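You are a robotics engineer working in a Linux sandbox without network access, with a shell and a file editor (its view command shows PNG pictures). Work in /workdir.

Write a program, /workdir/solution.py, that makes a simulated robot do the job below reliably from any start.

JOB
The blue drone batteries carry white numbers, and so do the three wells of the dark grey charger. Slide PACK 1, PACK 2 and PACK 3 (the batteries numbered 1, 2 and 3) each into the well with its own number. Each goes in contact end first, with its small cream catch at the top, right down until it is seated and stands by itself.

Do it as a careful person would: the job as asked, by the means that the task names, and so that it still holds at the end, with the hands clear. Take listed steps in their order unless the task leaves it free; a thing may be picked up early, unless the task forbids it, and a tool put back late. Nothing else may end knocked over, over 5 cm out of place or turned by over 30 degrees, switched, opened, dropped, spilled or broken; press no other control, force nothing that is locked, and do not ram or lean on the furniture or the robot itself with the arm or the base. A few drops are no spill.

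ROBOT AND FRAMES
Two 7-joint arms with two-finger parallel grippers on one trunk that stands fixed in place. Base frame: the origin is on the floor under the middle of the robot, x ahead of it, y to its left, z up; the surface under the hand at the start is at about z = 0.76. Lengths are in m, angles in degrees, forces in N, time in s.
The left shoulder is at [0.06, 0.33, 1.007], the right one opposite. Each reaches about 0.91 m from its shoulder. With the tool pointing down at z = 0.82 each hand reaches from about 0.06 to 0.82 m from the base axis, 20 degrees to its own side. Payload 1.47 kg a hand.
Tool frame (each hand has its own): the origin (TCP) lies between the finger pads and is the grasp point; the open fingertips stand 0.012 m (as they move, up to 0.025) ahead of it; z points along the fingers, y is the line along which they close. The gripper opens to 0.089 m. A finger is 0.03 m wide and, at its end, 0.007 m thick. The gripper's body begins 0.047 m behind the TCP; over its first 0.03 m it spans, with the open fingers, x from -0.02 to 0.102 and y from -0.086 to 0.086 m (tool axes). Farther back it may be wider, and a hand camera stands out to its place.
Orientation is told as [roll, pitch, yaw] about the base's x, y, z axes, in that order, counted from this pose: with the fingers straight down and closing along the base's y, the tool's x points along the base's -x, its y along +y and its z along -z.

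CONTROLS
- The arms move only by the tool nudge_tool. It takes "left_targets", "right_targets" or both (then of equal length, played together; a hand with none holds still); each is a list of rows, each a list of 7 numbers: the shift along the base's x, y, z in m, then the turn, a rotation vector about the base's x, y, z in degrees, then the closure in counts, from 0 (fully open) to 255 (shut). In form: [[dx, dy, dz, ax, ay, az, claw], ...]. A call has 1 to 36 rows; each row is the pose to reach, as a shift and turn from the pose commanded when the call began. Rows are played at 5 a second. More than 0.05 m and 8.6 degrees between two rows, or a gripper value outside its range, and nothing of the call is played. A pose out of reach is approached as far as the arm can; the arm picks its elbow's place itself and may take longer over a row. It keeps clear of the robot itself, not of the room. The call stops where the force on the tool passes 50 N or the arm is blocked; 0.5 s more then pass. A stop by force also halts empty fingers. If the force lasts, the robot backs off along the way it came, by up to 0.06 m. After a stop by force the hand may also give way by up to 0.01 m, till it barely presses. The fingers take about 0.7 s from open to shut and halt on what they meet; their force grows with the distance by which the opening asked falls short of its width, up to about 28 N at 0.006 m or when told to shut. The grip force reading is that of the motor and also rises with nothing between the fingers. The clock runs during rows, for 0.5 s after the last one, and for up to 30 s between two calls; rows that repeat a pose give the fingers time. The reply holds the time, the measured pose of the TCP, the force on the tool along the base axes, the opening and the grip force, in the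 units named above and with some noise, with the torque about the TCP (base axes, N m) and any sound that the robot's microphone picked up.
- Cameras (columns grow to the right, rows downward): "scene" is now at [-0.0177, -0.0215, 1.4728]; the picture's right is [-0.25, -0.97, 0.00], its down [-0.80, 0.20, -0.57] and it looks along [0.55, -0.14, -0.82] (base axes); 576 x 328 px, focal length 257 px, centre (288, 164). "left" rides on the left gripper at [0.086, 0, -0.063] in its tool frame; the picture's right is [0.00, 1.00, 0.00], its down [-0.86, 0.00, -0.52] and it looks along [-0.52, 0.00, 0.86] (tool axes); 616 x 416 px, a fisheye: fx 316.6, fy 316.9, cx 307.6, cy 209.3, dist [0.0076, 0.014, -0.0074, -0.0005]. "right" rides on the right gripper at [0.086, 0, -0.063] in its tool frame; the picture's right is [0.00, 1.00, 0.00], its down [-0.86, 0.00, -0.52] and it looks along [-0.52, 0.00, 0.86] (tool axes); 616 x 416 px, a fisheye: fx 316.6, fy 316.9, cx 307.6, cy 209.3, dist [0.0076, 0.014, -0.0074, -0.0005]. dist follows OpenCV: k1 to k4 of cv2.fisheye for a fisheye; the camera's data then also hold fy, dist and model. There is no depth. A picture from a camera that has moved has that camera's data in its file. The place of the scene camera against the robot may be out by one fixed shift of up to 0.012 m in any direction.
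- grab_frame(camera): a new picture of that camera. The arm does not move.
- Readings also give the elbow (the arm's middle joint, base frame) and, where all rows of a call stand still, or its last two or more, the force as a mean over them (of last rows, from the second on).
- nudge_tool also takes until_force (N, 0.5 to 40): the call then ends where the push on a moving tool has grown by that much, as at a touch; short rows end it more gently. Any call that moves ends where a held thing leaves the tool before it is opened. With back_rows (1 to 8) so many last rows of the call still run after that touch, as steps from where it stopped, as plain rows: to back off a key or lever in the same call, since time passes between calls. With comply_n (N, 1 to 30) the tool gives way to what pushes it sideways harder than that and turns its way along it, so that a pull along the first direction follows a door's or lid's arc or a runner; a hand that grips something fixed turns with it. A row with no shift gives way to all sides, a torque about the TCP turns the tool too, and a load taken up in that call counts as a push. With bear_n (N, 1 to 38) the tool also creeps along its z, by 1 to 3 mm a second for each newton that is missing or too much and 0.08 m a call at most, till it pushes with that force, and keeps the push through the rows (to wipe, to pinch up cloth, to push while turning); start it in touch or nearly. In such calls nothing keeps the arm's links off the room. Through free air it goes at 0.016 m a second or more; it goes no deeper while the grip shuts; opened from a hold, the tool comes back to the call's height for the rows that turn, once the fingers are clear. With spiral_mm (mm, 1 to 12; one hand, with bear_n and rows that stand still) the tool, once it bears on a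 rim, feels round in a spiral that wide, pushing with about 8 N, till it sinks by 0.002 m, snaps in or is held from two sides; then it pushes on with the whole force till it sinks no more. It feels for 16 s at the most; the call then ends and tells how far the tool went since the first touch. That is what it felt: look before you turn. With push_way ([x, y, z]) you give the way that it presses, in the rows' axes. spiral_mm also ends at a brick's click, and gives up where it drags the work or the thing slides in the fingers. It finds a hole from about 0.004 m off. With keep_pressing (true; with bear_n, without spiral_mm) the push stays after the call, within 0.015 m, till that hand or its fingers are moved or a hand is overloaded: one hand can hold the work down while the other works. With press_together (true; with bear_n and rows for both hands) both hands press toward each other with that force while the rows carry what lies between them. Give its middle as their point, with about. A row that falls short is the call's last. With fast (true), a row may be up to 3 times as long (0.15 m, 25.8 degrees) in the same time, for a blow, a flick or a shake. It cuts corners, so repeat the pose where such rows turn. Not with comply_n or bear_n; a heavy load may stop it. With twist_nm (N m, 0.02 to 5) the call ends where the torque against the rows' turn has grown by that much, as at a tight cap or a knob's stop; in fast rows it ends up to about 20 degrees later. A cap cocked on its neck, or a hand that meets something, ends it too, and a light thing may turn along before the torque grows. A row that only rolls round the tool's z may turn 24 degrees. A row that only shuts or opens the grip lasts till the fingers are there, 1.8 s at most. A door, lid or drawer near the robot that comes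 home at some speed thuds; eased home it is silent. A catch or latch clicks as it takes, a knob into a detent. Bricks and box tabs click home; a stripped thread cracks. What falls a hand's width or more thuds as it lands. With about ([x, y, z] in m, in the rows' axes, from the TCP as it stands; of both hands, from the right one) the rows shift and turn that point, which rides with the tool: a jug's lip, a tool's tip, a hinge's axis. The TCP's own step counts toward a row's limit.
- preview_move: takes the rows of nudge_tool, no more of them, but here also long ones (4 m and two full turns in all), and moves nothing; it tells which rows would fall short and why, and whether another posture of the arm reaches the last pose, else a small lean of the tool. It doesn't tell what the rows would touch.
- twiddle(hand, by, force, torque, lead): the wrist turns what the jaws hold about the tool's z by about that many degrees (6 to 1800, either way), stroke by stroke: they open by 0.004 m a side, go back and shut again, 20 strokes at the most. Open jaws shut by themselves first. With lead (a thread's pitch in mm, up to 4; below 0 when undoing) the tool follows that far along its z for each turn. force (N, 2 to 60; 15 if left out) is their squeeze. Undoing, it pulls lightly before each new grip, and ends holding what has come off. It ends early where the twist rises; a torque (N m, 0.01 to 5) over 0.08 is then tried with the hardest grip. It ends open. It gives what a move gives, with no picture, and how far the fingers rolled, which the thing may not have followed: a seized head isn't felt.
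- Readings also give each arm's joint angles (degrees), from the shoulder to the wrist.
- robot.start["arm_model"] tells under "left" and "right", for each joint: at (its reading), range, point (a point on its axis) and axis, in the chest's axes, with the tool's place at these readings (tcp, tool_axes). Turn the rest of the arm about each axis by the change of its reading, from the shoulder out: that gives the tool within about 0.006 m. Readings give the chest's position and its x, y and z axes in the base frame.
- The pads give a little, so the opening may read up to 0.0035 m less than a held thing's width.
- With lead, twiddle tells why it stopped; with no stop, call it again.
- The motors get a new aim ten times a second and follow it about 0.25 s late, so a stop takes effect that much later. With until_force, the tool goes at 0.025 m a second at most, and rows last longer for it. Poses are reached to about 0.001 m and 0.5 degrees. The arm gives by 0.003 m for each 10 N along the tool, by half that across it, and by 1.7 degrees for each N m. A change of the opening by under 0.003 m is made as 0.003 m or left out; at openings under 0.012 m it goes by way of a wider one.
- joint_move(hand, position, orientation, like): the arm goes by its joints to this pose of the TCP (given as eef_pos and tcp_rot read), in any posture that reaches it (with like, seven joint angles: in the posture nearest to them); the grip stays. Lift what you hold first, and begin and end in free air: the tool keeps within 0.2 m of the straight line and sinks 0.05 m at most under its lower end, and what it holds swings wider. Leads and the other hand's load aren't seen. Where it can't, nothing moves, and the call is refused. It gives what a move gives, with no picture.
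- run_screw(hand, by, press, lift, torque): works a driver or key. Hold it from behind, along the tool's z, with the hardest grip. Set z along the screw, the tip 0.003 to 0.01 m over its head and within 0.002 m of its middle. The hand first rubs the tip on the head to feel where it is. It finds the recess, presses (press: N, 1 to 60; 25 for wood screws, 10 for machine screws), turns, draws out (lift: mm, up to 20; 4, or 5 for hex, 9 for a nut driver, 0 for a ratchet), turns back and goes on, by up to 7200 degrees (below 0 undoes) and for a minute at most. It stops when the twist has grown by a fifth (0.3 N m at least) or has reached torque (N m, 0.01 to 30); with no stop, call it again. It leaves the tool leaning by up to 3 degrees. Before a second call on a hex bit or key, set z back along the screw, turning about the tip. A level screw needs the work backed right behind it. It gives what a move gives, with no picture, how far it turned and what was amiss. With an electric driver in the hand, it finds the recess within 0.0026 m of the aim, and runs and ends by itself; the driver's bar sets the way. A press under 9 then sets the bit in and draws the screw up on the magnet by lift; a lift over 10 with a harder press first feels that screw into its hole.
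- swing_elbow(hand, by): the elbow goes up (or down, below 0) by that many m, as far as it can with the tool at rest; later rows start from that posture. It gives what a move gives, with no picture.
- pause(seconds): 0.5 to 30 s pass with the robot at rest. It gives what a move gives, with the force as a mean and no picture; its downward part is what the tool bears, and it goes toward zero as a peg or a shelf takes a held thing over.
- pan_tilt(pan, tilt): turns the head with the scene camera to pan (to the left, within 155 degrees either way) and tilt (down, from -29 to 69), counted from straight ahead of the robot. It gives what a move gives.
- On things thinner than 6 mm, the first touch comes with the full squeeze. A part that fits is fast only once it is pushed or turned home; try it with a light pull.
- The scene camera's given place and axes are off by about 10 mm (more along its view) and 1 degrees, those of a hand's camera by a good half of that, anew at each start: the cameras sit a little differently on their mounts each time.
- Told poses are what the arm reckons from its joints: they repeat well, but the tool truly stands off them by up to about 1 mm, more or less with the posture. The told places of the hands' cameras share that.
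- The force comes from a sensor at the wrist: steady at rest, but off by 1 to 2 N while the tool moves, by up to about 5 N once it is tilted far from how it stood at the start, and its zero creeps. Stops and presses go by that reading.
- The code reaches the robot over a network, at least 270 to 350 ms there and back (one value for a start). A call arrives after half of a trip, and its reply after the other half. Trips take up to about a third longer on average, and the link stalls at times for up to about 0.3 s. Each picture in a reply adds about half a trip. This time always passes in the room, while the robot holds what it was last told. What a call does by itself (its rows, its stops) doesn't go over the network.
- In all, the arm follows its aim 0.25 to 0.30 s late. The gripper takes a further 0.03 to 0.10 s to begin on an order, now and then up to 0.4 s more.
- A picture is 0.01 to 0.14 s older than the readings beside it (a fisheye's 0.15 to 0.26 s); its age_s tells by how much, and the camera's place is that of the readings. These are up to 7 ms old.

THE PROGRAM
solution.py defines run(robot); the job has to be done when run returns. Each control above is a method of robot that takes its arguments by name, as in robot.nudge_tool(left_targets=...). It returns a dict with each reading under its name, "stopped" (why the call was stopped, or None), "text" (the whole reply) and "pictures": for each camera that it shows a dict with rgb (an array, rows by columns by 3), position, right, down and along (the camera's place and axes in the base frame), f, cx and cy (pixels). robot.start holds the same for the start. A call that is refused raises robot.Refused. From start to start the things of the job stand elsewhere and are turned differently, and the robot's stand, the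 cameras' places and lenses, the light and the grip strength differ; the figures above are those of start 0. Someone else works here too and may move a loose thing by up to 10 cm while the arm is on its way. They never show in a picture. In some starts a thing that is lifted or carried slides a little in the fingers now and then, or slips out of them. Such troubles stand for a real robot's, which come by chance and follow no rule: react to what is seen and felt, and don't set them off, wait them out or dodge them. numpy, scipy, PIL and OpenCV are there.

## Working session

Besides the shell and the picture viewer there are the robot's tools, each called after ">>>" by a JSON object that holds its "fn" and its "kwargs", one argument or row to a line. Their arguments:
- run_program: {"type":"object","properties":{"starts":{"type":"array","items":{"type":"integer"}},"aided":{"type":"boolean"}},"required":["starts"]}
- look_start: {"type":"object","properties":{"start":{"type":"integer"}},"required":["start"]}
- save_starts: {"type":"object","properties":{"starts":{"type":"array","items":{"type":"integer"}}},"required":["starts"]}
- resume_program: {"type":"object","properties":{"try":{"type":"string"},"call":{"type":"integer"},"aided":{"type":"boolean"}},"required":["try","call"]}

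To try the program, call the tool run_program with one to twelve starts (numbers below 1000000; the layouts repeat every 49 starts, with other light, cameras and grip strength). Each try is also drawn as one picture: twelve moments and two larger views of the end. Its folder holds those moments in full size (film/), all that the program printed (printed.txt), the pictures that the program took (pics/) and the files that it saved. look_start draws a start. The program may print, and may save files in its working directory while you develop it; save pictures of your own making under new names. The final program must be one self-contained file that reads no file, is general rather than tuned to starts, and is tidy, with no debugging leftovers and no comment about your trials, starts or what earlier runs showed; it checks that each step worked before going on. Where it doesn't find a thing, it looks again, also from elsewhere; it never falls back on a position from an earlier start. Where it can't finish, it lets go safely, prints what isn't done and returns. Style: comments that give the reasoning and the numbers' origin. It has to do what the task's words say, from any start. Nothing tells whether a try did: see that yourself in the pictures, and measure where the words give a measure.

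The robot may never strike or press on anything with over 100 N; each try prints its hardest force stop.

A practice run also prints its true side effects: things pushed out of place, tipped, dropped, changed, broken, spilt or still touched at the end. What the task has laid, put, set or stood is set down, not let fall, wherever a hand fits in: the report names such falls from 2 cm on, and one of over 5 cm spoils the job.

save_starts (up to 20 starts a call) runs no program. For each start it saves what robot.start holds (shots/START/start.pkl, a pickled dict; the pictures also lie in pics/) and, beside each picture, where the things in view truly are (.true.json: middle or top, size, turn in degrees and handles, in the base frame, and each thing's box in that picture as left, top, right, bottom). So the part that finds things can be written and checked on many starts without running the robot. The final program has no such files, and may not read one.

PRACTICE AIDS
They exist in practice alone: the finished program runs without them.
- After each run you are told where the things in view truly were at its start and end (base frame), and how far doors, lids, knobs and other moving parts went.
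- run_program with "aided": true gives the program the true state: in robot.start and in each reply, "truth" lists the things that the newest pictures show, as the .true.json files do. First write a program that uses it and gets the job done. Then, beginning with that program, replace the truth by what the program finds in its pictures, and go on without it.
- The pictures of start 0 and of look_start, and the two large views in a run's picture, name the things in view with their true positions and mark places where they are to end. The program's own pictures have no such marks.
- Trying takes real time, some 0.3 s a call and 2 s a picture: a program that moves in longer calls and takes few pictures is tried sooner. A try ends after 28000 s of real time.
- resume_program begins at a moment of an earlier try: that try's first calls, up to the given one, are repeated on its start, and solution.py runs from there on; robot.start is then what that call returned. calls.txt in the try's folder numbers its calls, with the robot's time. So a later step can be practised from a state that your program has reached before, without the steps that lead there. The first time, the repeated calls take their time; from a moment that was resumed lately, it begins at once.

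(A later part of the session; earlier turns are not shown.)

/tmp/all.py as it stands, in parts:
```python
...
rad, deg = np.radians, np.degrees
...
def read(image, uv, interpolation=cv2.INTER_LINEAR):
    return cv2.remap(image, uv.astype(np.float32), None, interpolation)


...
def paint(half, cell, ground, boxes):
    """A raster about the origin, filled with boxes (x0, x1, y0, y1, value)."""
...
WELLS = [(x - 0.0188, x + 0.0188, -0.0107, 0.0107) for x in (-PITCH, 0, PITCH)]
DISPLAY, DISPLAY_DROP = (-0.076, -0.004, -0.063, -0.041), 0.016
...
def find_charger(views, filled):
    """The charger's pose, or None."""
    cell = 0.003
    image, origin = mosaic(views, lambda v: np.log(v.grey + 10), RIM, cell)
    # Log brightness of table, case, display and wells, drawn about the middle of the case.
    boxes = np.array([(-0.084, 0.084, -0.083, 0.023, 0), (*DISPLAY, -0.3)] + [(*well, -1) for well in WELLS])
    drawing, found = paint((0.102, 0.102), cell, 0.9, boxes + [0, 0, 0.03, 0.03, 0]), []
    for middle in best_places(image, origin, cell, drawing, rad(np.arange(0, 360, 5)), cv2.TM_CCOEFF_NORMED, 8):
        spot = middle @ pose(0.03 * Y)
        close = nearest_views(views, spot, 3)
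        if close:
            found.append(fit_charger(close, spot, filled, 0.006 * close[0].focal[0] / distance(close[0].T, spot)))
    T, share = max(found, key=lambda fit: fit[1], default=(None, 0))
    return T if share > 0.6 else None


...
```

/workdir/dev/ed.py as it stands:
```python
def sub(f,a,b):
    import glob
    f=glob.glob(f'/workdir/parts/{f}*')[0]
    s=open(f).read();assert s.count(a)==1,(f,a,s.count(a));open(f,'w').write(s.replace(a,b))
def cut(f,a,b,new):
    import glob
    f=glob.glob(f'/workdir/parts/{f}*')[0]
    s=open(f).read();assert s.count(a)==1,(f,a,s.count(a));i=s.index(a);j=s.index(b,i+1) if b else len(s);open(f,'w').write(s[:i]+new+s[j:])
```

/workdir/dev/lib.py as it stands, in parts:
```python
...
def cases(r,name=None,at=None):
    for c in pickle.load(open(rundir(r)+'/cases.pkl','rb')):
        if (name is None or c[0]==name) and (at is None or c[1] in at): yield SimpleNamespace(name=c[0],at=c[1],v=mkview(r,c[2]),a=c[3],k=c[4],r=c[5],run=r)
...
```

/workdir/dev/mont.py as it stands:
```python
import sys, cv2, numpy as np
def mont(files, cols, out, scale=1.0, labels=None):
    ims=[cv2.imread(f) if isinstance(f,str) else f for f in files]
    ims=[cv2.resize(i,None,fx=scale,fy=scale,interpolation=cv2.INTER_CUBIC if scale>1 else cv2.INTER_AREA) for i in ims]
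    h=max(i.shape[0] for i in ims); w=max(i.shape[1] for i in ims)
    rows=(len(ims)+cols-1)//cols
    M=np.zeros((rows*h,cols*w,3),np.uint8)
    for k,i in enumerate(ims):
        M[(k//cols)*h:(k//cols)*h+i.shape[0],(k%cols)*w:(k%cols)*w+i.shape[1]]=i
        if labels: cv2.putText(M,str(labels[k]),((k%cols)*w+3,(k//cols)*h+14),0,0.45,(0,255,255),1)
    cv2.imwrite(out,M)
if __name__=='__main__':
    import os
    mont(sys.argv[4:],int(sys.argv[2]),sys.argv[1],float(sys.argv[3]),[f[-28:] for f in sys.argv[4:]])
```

View /workdir/v/a.png

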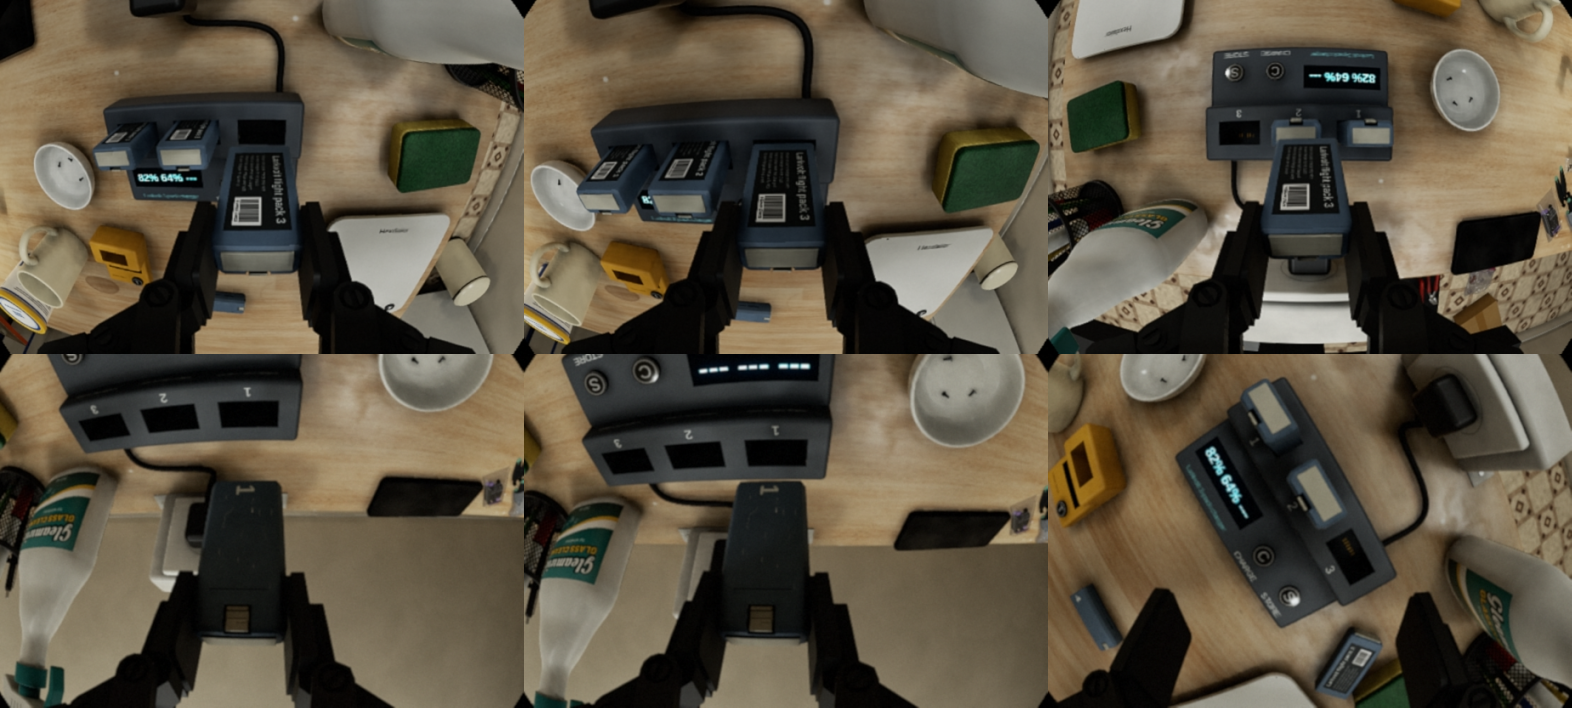

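```bash
cd /workdir; cat > /tmp/t1.py <<'E'
exec(open('/workdir/dev/lib.py').read())
old=fit_charger
def fit_charger(views,T,filled,reach,wells=None):
    r=old(views,T,filled,reach,wells);R.append((T[:2,3].round(3).tolist(),round(deg(np.arctan2(T[1,0],T[0,0]))),round(float(r[1]),2)));return r
for r,ats in (('015_start14',(236,243,250)),('015_start39',(250,257,264,308))):
  for c in cases(r,'find_charger',ats):
    R=[];T=find_charger(c.v,*c.a);print(r,c.at,T if T is None else T[:3,3],sorted(R,key=lambda x:-x[2])[:1],R[:3])
E
python /tmp/t1.py
cat > /tmp/e.py <<'E'
exec(open('/workdir/dev/ed.py').read())
cut('p5',"    # Log brightness of table, case","    for middle in best_places",'''    # Log brightness of table, case, display and empty wells, drawn about the middle of the case.
    empty = [(*well, -1) for well in WELLS if not any(well[0] < x < well[1] for x in filled)]
    boxes = np.array([(-0.084, 0.084, -0.083, 0.023, 0), (*DISPLAY, -0.3)] + empty)
    drawing, found = paint((0.102, 0.102), cell, 0.9, boxes + [0, 0, 0.03, 0.03, 0]), []
''')
E
python /tmp/e.py; python /tmp/t1.py
```

```text
015_start14 236 None [([0.416, -0.257], 85, 0.37)] [([0.596, -0.029], -90, 0.27), ([0.446, -0.248], -95, 0.27), ([0.467, 0.237], -80, 0.23)]
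015_start14 243 None [([0.445, 0.218], 125, 0.36)] [([0.596, -0.032], -90, 0.24), ([0.443, -0.248], -95, 0.28), ([0.469, 0.237], -75, 0.22)]
015_start14 250 None [([0.584, -0.033], -80, 0.46)] [([0.551, -0.028], 100, 0.29), ([0.434, -0.245], -85, 0.27), ([0.584, -0.033], -80, 0.46)]
015_start39 250 None [([0.806, -0.044], -95, 0.32)] [([0.8, -0.066], -80, 0.23), ([0.872, -0.257], 85, 0.27), ([0.77, -0.062], 85, 0.21)]
015_start39 257 None [([0.906, -0.312], -55, 0.34)] [([0.8, -0.066], -80, 0.27), ([0.881, -0.331], 100, 0.25), ([0.906, -0.312], -55, 0.34)]
015_start39 264 None [([0.749, -0.515], -5, 0.42)] [([0.8, -0.069], -80, 0.35), ([0.767, -0.056], 85, 0.37), ([0.922, -0.331], -50, 0.34)]
015_start39 308 None [([0.803, -0.069], -80, 0.4)] [([1.046, 0.595], 5, 0.29), ([0.803, -0.069], -80, 0.4), ([1.024, 0.532], -170, 0.28)]
015_start14 236 None [([0.596, 0.001], -90, 0.29)] [([0.398, -0.261], 80, 0.26), ([0.452, -0.239], -95, 0.26), ([0.466, 0.243], -75, 0.21)]
015_start14 243 None [([0.474, -0.253], -125, 0.32)] [([0.398, -0.258], 80, 0.3), ([0.449, -0.236], -95, 0.24), ([0.466, 0.243], -75, 0.23)]
015_start14 250 None [([0.374, -0.248], 95, 0.38)] [([0.374, -0.248], 95, 0.38), ([0.511, 0.177], 160, 0.22), ([0.216, -0.022], 50, 0.35)]
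015_start39 250 [ 0.8094 -0.0694  0.7969] [([0.809, -0.068], -90, 0.97)] [([0.809, -0.068], -90, 0.97), ([0.915, -0.267], -110, 0.35), ([0.806, -0.041], -95, 0.38)]
015_start39 257 [ 0.8099 -0.0693  0.7969] [([0.809, -0.068], -90, 0.99)] [([0.809, -0.068], -90, 0.99), ([0.882, -0.337], 105, 0.19), ([0.806, -0.041], -95, 0.34)]
015_start39 264 [ 0.8102 -0.069   0.7972] [([0.812, -0.068], -90, 0.99)] [([0.812, -0.068], -90, 0.99), ([0.809, -0.041], -95, 0.41), ([0.749, -0.093], 80, 0.35)]
015_start39 308 [ 0.8113 -0.0697  0.7979] [([0.812, -0.068], -90, 0.94)] [([1.046, 0.592], 5, 0.29), ([0.812, -0.068], -90, 0.94), ([0.838, -0.287], -10, 0.35)]
```

```bash
cd /workdir; wc -l parts/*; cat parts/p1*; cat dev/build.sh; ls; ls dev
```

```text
   112 parts/p1_base.py
   157 parts/p2_view.py
   143 parts/p3_calib.py
   231 parts/p4_map.py
   311 parts/p5_things.py
   160 parts/p6_arm.py
   314 parts/p7_rig.py
   142 parts/p8_grips.py
   418 parts/p9_job.py
  1988 total
"""Stand the drone batteries 1, 2 and 3 in the charger wells that carry the same numbers.

A battery lies flat but has to go in upright, held by the sides of its catch end. One hand
cannot get that grip off the table, so one hand picks it up by the contact half and passes it
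to the other, which inserts it. Where the table is too crowded or the reach too short for
that, the battery is first laid down at a better place.

Before anything is touched the hand cameras photograph the table in stereo pairs. These
calibrate the cameras, show the batteries and the charger, and carve out the free space in
which all moves are planned. Each thing is measured again just before a hand goes for it.

Lengths are in m, forces in N, angles in radians unless named as degrees. A pose is a 4 x 4
matrix, in the base frame unless said otherwise.
"""
import copy
import itertools
from types import SimpleNamespace

import cv2
import numpy as np
from numpy.linalg import inv, norm
from scipy import ndimage
from scipy.linalg import block_diag
from scipy.sparse.csgraph import dijkstra
from scipy.spatial.distance import cdist
from scipy.spatial.transform import Rotation

rad, deg = np.radians, np.degrees
X, Y, Z = np.eye(3)
TABLE = 0.76  # height of the table top, from the description of the robot's stand


class Setback(Exception):
    """A step did not work out; the job goes on from what the hands then hold."""


class Blocked(Setback):
    """An arm met something that the map does not hold."""


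class Dropped(Setback):
    def __init__(self, arm):
        super().__init__(f"the battery left the {arm.hand} hand")
        self.arm = arm


# ---------------------------------------------------------------- geometry

def unit(v):
    return v / (norm(v, axis=-1, keepdims=True) + 1e-12)


def turn(axis, angle):
    """Rotation about axis 0, 1 or 2; one matrix for each angle of an array."""
    i, j = (axis + 1) % 3, (axis + 2) % 3
    R = np.zeros(np.shape(angle) + (3, 3))
    R[..., axis, axis] = 1
    R[..., i, i] = R[..., j, j] = np.cos(angle)
    R[..., j, i] = np.sin(angle)
    R[..., i, j] = -R[..., j, i]
    return R


def pose(p=(0, 0, 0), R=np.eye(3)):
    T = np.zeros(np.broadcast_shapes(np.shape(p)[:-1], np.shape(R)[:-2]) + (4, 4))
    T[..., :3, :3], T[..., :3, 3], T[..., 3, 3] = R, p, 1
    return T


def step(d):
    """The pose for a shift d[:3] and a rotation vector d[3:]."""
    d = np.asarray(d, float)
    return pose(d[..., :3], Rotation.from_rotvec(d[..., 3:]).as_matrix())


def axes(z, x):
    """The rotation whose third axis is z and whose first is as near to x as can be."""
    y = unit(np.cross(z, x))
    return np.column_stack([np.cross(y, unit(z)), y, unit(z)])


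def place(T, points):
    """Points of a body at pose T (or at each of a stack of poses)."""
    return points @ np.swapaxes(T[..., :3, :3], -1, -2) + T[..., None, :3, 3]


def offset(A, B):
    """Shift and rotation vector that lead from pose A to pose B."""
    return B[:3, 3] - A[:3, 3], Rotation.from_matrix(B[:3, :3] @ A[:3, :3].T).as_rotvec()


def between(A, B, share):
    shift, spin = offset(A, B)
    return pose(A[:3, 3] + share * shift, Rotation.from_rotvec(share * spin).as_matrix() @ A[:3, :3])


def distance(A, B):
    return norm(A[:3, 3] - B[:3, 3])


def raised(T, by):
    return pose(by * Z) @ T


def backed(T, by):
    """A tool pose drawn back along the fingers."""
    return T @ pose(-by * Z)


def grid(*values):
    return np.stack(np.meshgrid(*values, indexing="ij"), -1).reshape(-1, len(values))

#!/bin/bash
cd /workdir; cat parts/p*.py > solution.py; [ "$1" = final ] || cat dev/hooks.py >> solution.py; python -m py_compile solution.py && wc -l solution.py
__pycache__
dev
parts
pics
runs
shots
solution.py
start0
v
armov.py
build.sh
ed.py
ex2.py
ex3.py
ex4.py
ex5.py
ex6.py
fake0.py
feat.py
hooks.py
joint.py
kin0.py
lib.py
mont.py
packset.py
planset.py
show.sh
t_packs.py
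t_plan.py
vis0.py
```

```bash
cd /workdir; cat parts/p9*
```

```text
# ---------------------------------------------------------------- the job

NUMBERS = (1, 2, 3)
PASSING, RELAYING = 1.5, 6  # what a hand-over and a stop on the table add to a plan's cost
CLOSE = (0.18, 0.23, 0.29)  # camera heights from which a digit spans 10 px or more
STATION_SHIFTS = np.array([(0, 0, 0), (0.06, 0.07, -0.02), (-0.04, -0.07, 0.02), (0.1, -0.05, 0), (0, 0.12, -0.04)])
# A well leaves 0.0012 m of play each way. Front to back is tried first: the camera judges it least well.
PROBES = np.array([(0, 0), (0, 1), (0, -1), (0, 2), (0, -2), (1, 0), (-1, 0), (0, 3), (0, -3)]) * 0.0016


class Job(Rig):
    def __init__(self, robot):
        super().__init__(robot)
        self.packs, self.charger, self.wells, self.seated = [], None, None, set()
        self.fallen = {}  # batteries that may lie any way up, with the place to look first
        self.bumps = []  # tool poses on the way to which a finger met something
        self.surveys = 0

    # ------------------------------------------------------------ finding things

    def filled(self):
        return [self.wells[number] for number in self.seated]

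    def rolls(self):
        return range(4) if self.fallen else (0,)

    def take_stock(self):
        """Survey the table, each time from other stations, and note what lies on it."""
        if self.surveys == len(STATION_SHIFTS):
            raise Setback("the table has been searched from all stations")
        views = self.survey(STATION_SHIFTS[self.surveys])
        if not self.surveys:
            cameras = calibrate(views)
            for arm in self.arms:
                arm.mount, arm.error = cameras[arm.hand]
        self.surveys += 1
        self.chart(views)
        self.packs = find_packs(views, self.rolls())
        self.charger = find_charger(views, self.filled())

    def check_charger(self, arms):
        """Measure the charger from close by, and read its wells if that has not been done."""
        for heights in (CLOSE, CLOSE[1:], (0.35,)) if self.charger is not None else ():
            views, _ = self.inspect(self.charger @ pose(-0.02 * Y), heights, arms)
            found = find_charger(views, self.filled()) if views else None
            if found is not None:
                self.charger = level(found)
                self.wells = self.wells or read_wells(views, found)
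                if self.wells:
                    return views
        self.charger = None
        raise Setback("the charger or its numbers cannot be made out")

    def find(self, number):
        """Look closely at the likeliest batteries until this one is seen. Returns it and the
        relief round it."""
        for _ in range(10):
            self.deduce(number)
            spots = [p for p in self.packs if p.number in (number, None) and len(p.eyes) < len(CLOSE)]
            if not spots:
                break
            spot = max(spots, key=lambda p: (p.number == number, -len(p.eyes), p.score + p.digits[number] + 3 * p.lead(number)))
            # Each new look is from elsewhere and higher up, which also shows a battery that has been moved.
            views, depths = self.inspect(ground_under(spot.T)[0] @ pose(2 * PACK * Z), CLOSE[len(spot.eyes):],
                                         self.arms, spot.eyes)
            if not views:
                self.packs.remove(spot)
                continue
            spot.eyes.append(views[0].T[:3, 3])
            packs = [self.enter(pack) for pack in find_packs(views, self.rolls())]
            for pack in packs:
                if pack.number == number and distance(pack.T, spot.T) < 0.04:
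                    return pack, Relief(self.space, views, depths, *ground_under(pack.T))
        self.packs = None
        raise Setback(f"battery {number} is not where it was looked for")

    def enter(self, pack):
        """Put a battery seen from close by on the list, in place of what was known of it."""
        same = [p for p in self.packs if distance(p.T, pack.T) < 0.02]
        best = max(pack.digits, key=pack.digits.get)
        if pack.digits[best] > 0.82 and pack.lead(best) > 0.09:
            pack.number = best
        elif self.fallen and pack.T[2, 2] < 0.5:
            pack.number = list(self.fallen)[-1]  # only one that has fallen can have turned over
        else:
            pack.number = next((p.number for p in same if p.number), None)
        if same and pack.number is None:
            pack.eyes = same[0].eyes
        self.packs = [p for p in self.packs if p not in same and (p.number is None or p.number != pack.number)] + [pack]
        return pack

    def deduce(self, number):
        """A battery whose digit stays hidden has the number that none of the others has."""
        hidden = [p for p in self.packs if p.number is None and len(p.eyes) > 1 and p.score > 0.65]
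        if len(hidden) == 1 and set(STROKES) - self.seated - {p.number for p in self.packs} == {number}:
            hidden[0].number, hidden[0].eyes = number, []

    def find_dropped(self, number):
        """See whether a battery that left the hand stands in its well; else note where to look."""
        where, self.fallen[number] = self.fallen[number], None
        if norm(where[:2] - self.charger[:2, 3]) < 0.15:
            views = self.check_charger(self.arms)
            if stands_in(views, self.charger @ seat(self.wells[number]), number):
                return self.note_seated(number)
        self.packs.append(Pack(pose([*where[:2], TABLE + PACK[2]]), number=number))

    # ------------------------------------------------------------ planning

    def insertions(self, arm, grip, number):
        """Postures over a well from which the arm can insert with this grip."""
        T = self.charger @ seat(self.wells[number]) @ grip
        poses = [raised(T, WELL_DEPTH + HOVER), raised(T, WELL_DEPTH), T]
        return [(cost + awkwardness(grip), q) for cost, q in self.reach(arm, poses)] if fit_to_insert(grip) else []

    def takings(self, arm, number):
        """The grips in which the arm could take a battery over and insert it, best first, as
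        (cost, grip, posture over the well)."""
        found = [(cost, grip, q) for grip in END_GRIPS for cost, q in self.insertions(arm, grip, number)[:1]]
        return sorted(found, key=lambda entry: entry[0])

    def plan_pick(self, T, grips, number, takings):
        """The cheapest way to pick up a battery at T and bring it home, or None."""
        best, reaches, finishes = None, {}, {}
        for price, kind, grip, opening in grips:
            if best and price > best.cost:
                break
            tool = T @ grip
            price += 4 * sum(distance(tool, b) < 0.01 and norm(offset(tool, b)[1]) < rad(20) for b in self.bumps)
            for arm in self.arms:
                if (arm, kind) not in finishes:
                    direct = [cost for cost, _ in self.insertions(arm, grip, number)[:1]]
                    passed = (PASSING + cost for cost, taken, _ in takings[self.other(arm)] if fit_to_pass(grip, taken))
                    finishes[arm, kind] = min(direct + [next(passed, RELAYING), RELAYING]) if arm.stretch(tool) < 0.73 else np.inf
                finish = finishes[arm, kind]
                if price + finish < (best.cost if best else np.inf):
                    if (arm, kind) not in reaches:
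                        reaches[arm, kind] = self.reach(arm, [raised(tool, APPROACH), tool])
                    for cost, _ in reaches[arm, kind][:1]:
                        if not best or price + finish + cost < best.cost:
                            best = SimpleNamespace(cost=price + finish + cost, arm=arm, grip=grip, opening=opening, finish=finish)
        return best

    def plan_stop(self, arm, number, for_good):
        """Where on the table to set a held battery down; unless for good, where it can best be
        taken up again. Returns its pose there and the postures above it, or None."""
        takings = {a: [] if for_good else self.takings(a, number) for a in self.arms}
        spots = self.space.centres[::Space.SHAPE[2]] * [1, 1, 0]
        spots = self.random.choice(spots[self.space.bare(spots) > 0.03], 20000)
        places = pose(spots, turn(2, self.random.uniform(0, 2 * np.pi, len(spots)))) @ resting(arm.grip)
        # Battery and fingers take up 0.032 m round its long axis; the next grip needs more.
        room = self.space.bare(place(places, grid([-0.024, 0, 0.024], [0], [0]))).min(1)
        tools = places @ arm.grip
        good = (room > 0.032) & (arm.stretch(tools) < 0.7) & (self.space.gap(carry(tools, BODY)).min(1) > 0.008)
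        prices = 2 * norm(spots - arm.T[:3, 3], axis=1) + 50 * np.maximum(0, 0.07 - room) + 10 * np.maximum(0, arm.stretch(tools) - 0.62)
        helpers = [a for a in self.arms if takings[self.other(a)]]
        if helpers:  # such an arm can pass the battery on, if it reaches it with the tool upright
            prices += 30 * np.maximum(0, np.min([norm((spots - a.shoulder)[:, :2], axis=1) for a in helpers], 0) - 0.64)
        found = []
        for k in np.flatnonzero(good)[np.argsort((prices + self.random.uniform(0, 2, len(spots)))[good])][:300]:
            options = self.reach(arm, [raised(tools[k], APPROACH), tools[k]])
            if options:
                plan = None if for_good else self.plan_pick(places[k], open_grips(places[k]), number, takings)
                onward = plan.cost if plan and plan.finish < RELAYING else 20
                found.append((prices[k] + options[0][0] + onward, places[k], options, for_good or onward < 20))
                if sum(entry[3] for entry in found) >= 12 or len(found) >= 80:
                    break
        return min(found, key=lambda entry: entry[0])[1:3] if found else None

    def plan_meeting(self, giver, taken, onward):
        """A place in the air where both hands can hold the battery: low, over bare table and
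        near its way to the well. onward: the posture that the taker goes on to, if it is known.
        Returns the cost and the postures of giver and taker, or None."""
        taker, count = self.other(giver), 30000
        places = pose(self.random.uniform([0.3, -0.45, TABLE + 0.07], [0.85, 0.45, TABLE + 0.28], (count, 3)),
                      Rotation.from_quat(self.random.normal(size=(count, 4))).as_matrix())
        for arm, grip in ((giver, giver.grip), (taker, taken)):
            tools = places @ grip
            places = places[(arm.stretch(tools) < 0.66) & (arm.stretch(tools) > 0.25) & (tools[:, 2, 2] < 0.2)
                            & (tools[:, 1, 2] * arm.side < 0.4)]
        for grip in (giver.grip, backed(giver.grip, APPROACH), taken, backed(taken, APPROACH)):
            places = places[self.space.gap(carry(places @ grip, hand_spheres(0.05))).min(1) > MARGIN]
        at = places[:, :3, 3]
        prices = (10 * (at[:, 2] - TABLE) + 25 * np.maximum(0, 0.08 - self.space.bare(at))
                  + norm(at - giver.T[:3, 3], axis=1) + norm(at - self.charger[:3, 3], axis=1))
        found = []
        for k in np.argsort(prices)[:400]:
            if len(found) > 12:
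                break
            give, take = places[k] @ giver.grip, places[k] @ taken
            giving = self.reach(giver, [give, backed(give, APPROACH)], near=giver.q)
            taking = self.reach(taker, [backed(take, APPROACH), take], near=onward) if giving else []
            for (a, p), (b, q) in itertools.product(giving[:9:3], taking[:9:3]):
                one, two = giver.spheres(p, BODY), taker.spheres(taker.follow(q[None], take)[0][0], BODY)
                if min(apart(one[:len(LINKS)], two), apart(one, two[:len(LINKS)])) > 0.035:
                    found.append((prices[k] + a + b, p, q))
                    break
        return min(found, key=lambda entry: entry[0], default=None)

    # ------------------------------------------------------------ handling

    def pick(self, number):
        pack, relief = self.find(number)
        plan = self.plan_pick(pack.T, table_grips(pack.T, relief), number, {arm: self.takings(arm, number) for arm in self.arms})
        if plan is None:
            raise Setback(f"no hand can get at battery {number}")
        arm, tool = plan.arm, pack.T @ plan.grip
        self.work_at(arm, self.reach(arm, [raised(tool, APPROACH), tool]))
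        self.set_opening(arm, plan.opening)
        # Someone may have moved it meanwhile; this picture also takes out the arm's own error.
        view = self.look(arm)
        T, share = fit_lying([view], pack.T, 10)
        if share < 0.5 or distance(T, pack.T) > 0.006 or norm(offset(T, pack.T)[1]) > rad(5):
            raise Setback(f"battery {number} no longer lies as it did")
        tool = arm.T @ inv(view.tool) @ T @ plan.grip
        self.slide(arm, raised(tool, 0.03))
        if not self.slide(arm, tool, 0.002, until_force=4):
            self.slide(arm, raised(arm.T, 0.0015))  # off whatever a finger has landed on
        grip = inv(T) @ raised(T @ plan.grip, arm.T[2, 3] - tool[2, 3])
        view = self.look(arm)
        seen = fit_edges(pack_sights(view.tool @ inv(grip), view, number), view.tool @ inv(grip), [0.0015] * 3 + [rad(1)] * 3, 6)[0]
        if pack_contrast(view, seen[None], number)[0] > 0.45:  # it lies between the fingers
            if contact(grip, closing_axis(grip)) < LEAST_CONTACT or not self.grasp(arm, grip):
                self.set_opening(arm, plan.opening)
        if arm.grip is None:
            self.bumps.append(pack.T @ plan.grip)
            self.slide(arm, raised(arm.T, APPROACH), 0.01)
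            raise Setback(f"the fingers did not get round battery {number}")
        self.packs.remove(pack)
        self.fallen.pop(number, None)
        self.space.stamp(T, PACK + 0.008, False)
        if relief.way_out.any():
            self.slide(arm, pose(ground_under(pack.T)[0][:3, :3] @ relief.way_out + 0.002 * Z) @ arm.T, 0.004, until_force=6)
        self.slide(arm, raised(arm.T, APPROACH), 0.01)

    def measure_grip(self, arm, number):
        """See how the battery sits in the fingers now. Returns the view and the grip as seen;
        the grip on record changes only for a slide, so that small errors do not add up."""
        view = self.look(arm)
        held, slid = fit_held(view, view.tool @ inv(arm.grip), arm.grip, number)
        seen = arm.grip if held is None else inv(held) @ view.tool
        if slid:
            arm.grip = seen
        return view, seen

    def hand_over(self, giver, number, takings):
        """Pass the battery to the other hand in one of these ways. Returns False if none fits."""
        taker = self.other(giver)
        for _, taken, onward in [way for way in takings if fit_to_pass(giver.grip, way[1])][:4]:
            if plan := self.plan_meeting(giver, taken, onward):
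                break
        else:
            return False
        _, giving, taking = plan
        planned = giver.grip
        self.work_at(giver, [(0, giving)])
        self.measure_grip(giver, number)
        if not fit_to_pass(giver.grip, taken):
            raise Setback("the battery has slid too far for the other hand's grip")
        self.slide(giver, giver.T @ inv(planned) @ giver.grip)
        self.set_opening(taker, span(taken) + 2 * TAKER_PLAY)
        self.go(taker, [(0, taking)])
        held = giver.T @ inv(giver.grip)
        for back in (0.03, 0):  # the nearer the camera, the better it measures
            view = self.look(taker)
            seen, _ = fit_held(view, held, giver.grip, number, (-0.003, 0, 0.003))
            held = held if seen is None else seen
            if not self.slide(taker, backed(taker.T @ inv(view.tool) @ held @ taken, back), 0.004, until_force=5):
                break
        else:
            if self.grasp(taker, taken):
                self.release(giver, 0.005)
                self.slide(giver, backed(giver.T, APPROACH))
                return True
        self.set_opening(taker, span(taken) + 2 * TAKER_PLAY)
        self.slide(taker, backed(taker.T, APPROACH))
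        raise Setback("the second hand did not get hold of the battery")

    def lay_down(self, arm, number, for_good=False):
        """Set the battery down on bare table; unless for good, where it can best be taken again."""
        # On its end it would stand too unsteadily; the other hand can lay it flat, or pass it back.
        if resting(arm.grip)[2, 0] > 0.5 and self.hand_over(arm, number, [(0, grip, None) for grip in FLAT_GRIPS]):
            return
        plan = self.plan_stop(arm, number, for_good)
        if plan is None:
            raise Setback("no room to set the battery down")
        T, options = plan
        self.work_at(arm, options)
        tool = T @ (arm.grip if askew(arm.grip) else self.measure_grip(arm, number)[1])
        self.slide(arm, raised(tool, 0.012), 0.01)
        self.slide(arm, raised(tool, -0.004), 0.0015, until_force=3)
        self.release(arm, 0.005)
        self.slide(arm, raised(arm.T, APPROACH))
        self.space.stamp(T, PACK, True)
        self.packs = (self.packs or []) + [Pack(T, number=number)]
        if T[2, 2] < 0.5:
            self.fallen[number] = None

    def line_up(self, arm, number):
        """Bring the battery's lower end just over its well. Returns the tool's pose for the
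        seated battery, or None if the battery has swung so far that the arm must come anew.
        One picture shows both battery and charger, so the camera's and the arm's errors drop out."""
        for _ in range(5):
            view, grip = self.measure_grip(arm, number)
            clear = view.without([corners(view.tool @ inv(grip))])
            charger, share = fit_charger([clear], self.charger, self.filled(), 10, self.wells)
            if share < 0.5:
                self.withdraw(arm)
                self.check_charger([arm])
                raise Setback("the charger no longer stands as it did")
            self.charger = level(charger)
            home = arm.T @ inv(view.tool) @ charger @ seat(self.wells[number]) @ grip
            if not fit_to_insert(grip, 0.002) or norm(offset(arm.T, home)[1]) > rad(10):
                arm.grip = grip
                return None
            end = inv(grip) @ pose(-PACK * X)
            miss = norm((home @ end - arm.T @ end)[:2, 3])
            height = (arm.T @ end - home @ end)[2, 3] - WELL_DEPTH
            if miss < 0.001 and height < LOW_HOVER + 0.002:
                break
            self.slide(arm, raised(home, WELL_DEPTH + (max(height, LOW_HOVER) if miss > 0.006 else LOW_HOVER)), 0.01)
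        return home

    def withdraw(self, arm):
        lowest = corners(arm.T @ inv(arm.grip))[:, 2].min()
        self.slide(arm, raised(arm.T, max(0, RIM + HOVER - lowest)), 0.01)

    def lower(self, arm, home):
        """Feel for the well's mouth, then slide the battery down until the floor stops it.
        Returns whether it got there. Slow rows keep the force low, as a stop comes 0.3 s late."""
        for shift in PROBES:
            T = pose(self.charger[:3, :2] @ shift) @ home
            self.slide(arm, raised(T, WELL_DEPTH + 0.003))
            self.slide(arm, raised(T, WELL_DEPTH - 0.007), 0.0012, until_force=4)
            if arm.T[2, 3] - home[2, 3] < WELL_DEPTH - 0.0045:
                break
            self.slide(arm, raised(T, WELL_DEPTH + 0.003))
        else:
            return False
        for force in (5, 12):  # harder only if it rubs on the way
            self.slide(arm, raised(T, -0.005), 0.002, until_force=force)
            if arm.T[2, 3] - home[2, 3] < 0.003:
                return True
        return False

    def insert(self, arm, number, options):
        self.work_at(arm, options)
        home = self.line_up(arm, number)
        if home is None or not self.lower(arm, home):
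            self.withdraw(arm)
            raise Setback(f"battery {number} has swung in the fingers, or does not go into its well")
        self.release(arm)
        self.slide(arm, raised(arm.T, APPROACH), 0.01)
        if not stands_in([self.look(arm)], self.charger @ seat(self.wells[number]), number):
            self.slide(arm, raised(arm.T, WELL_DEPTH))
            raise Dropped(arm)
        self.note_seated(number)

    def note_seated(self, number):
        self.seated.add(number)
        self.fallen.pop(number, None)
        self.space.stamp(self.charger @ seat(self.wells[number]), PACK, True)

    # ------------------------------------------------------------ the course of the job

    def advance(self, number):
        """Do the next thing that brings this battery nearer to its well."""
        arm = self.holder()
        if arm is None:
            if self.packs is None or self.charger is None:
                self.take_stock()
            if self.wells is None:
                self.check_charger(self.arms)
            if self.fallen.get(number) is not None:
                self.find_dropped(number)
            if number not in self.seated:
                self.pick(number)
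        elif self.charger is None:
            self.lay_down(arm, number, for_good=True)
        elif options := self.insertions(arm, arm.grip, number):
            self.insert(arm, number, options)
        elif not self.hand_over(arm, number, self.takings(self.other(arm), number)):
            self.lay_down(arm, number)

    def deliver(self, number):
        setbacks = 0
        for _ in range(16):
            if number in self.seated or setbacks > 5:
                break
            try:
                self.advance(number)
            except Setback as setback:
                print(f"battery {number}: {setback}")
                setbacks += 1
                if isinstance(setback, Dropped):
                    self.fallen[number] = setback.arm.T[:3, 3]
                elif isinstance(setback, Blocked) and not self.holder():
                    self.packs = None  # the map is out of date
        while self.holder():
            self.lay_down(self.holder(), number, for_good=True)

    def work(self):
        for arm in self.arms:  # over everything on the table, before any of it has been seen
            self.slide(arm, raised(arm.T, max(0, TABLE + 0.38 - arm.T[2, 3])), 0.03)
        for number in NUMBERS * 2:  # one that could not be got at may be free once the others are in
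            self.deliver(number)
        for arm in self.arms:
            self.park(arm)


def run(robot):
    job = Job(robot)
    try:
        job.work()
    except Setback as setback:
        print(f"stopped: {setback}")
    missing = [number for number in NUMBERS if number not in job.seated]
    print(f"not done: batteries {missing} are not in their wells" if missing else "all three batteries are seated")
```

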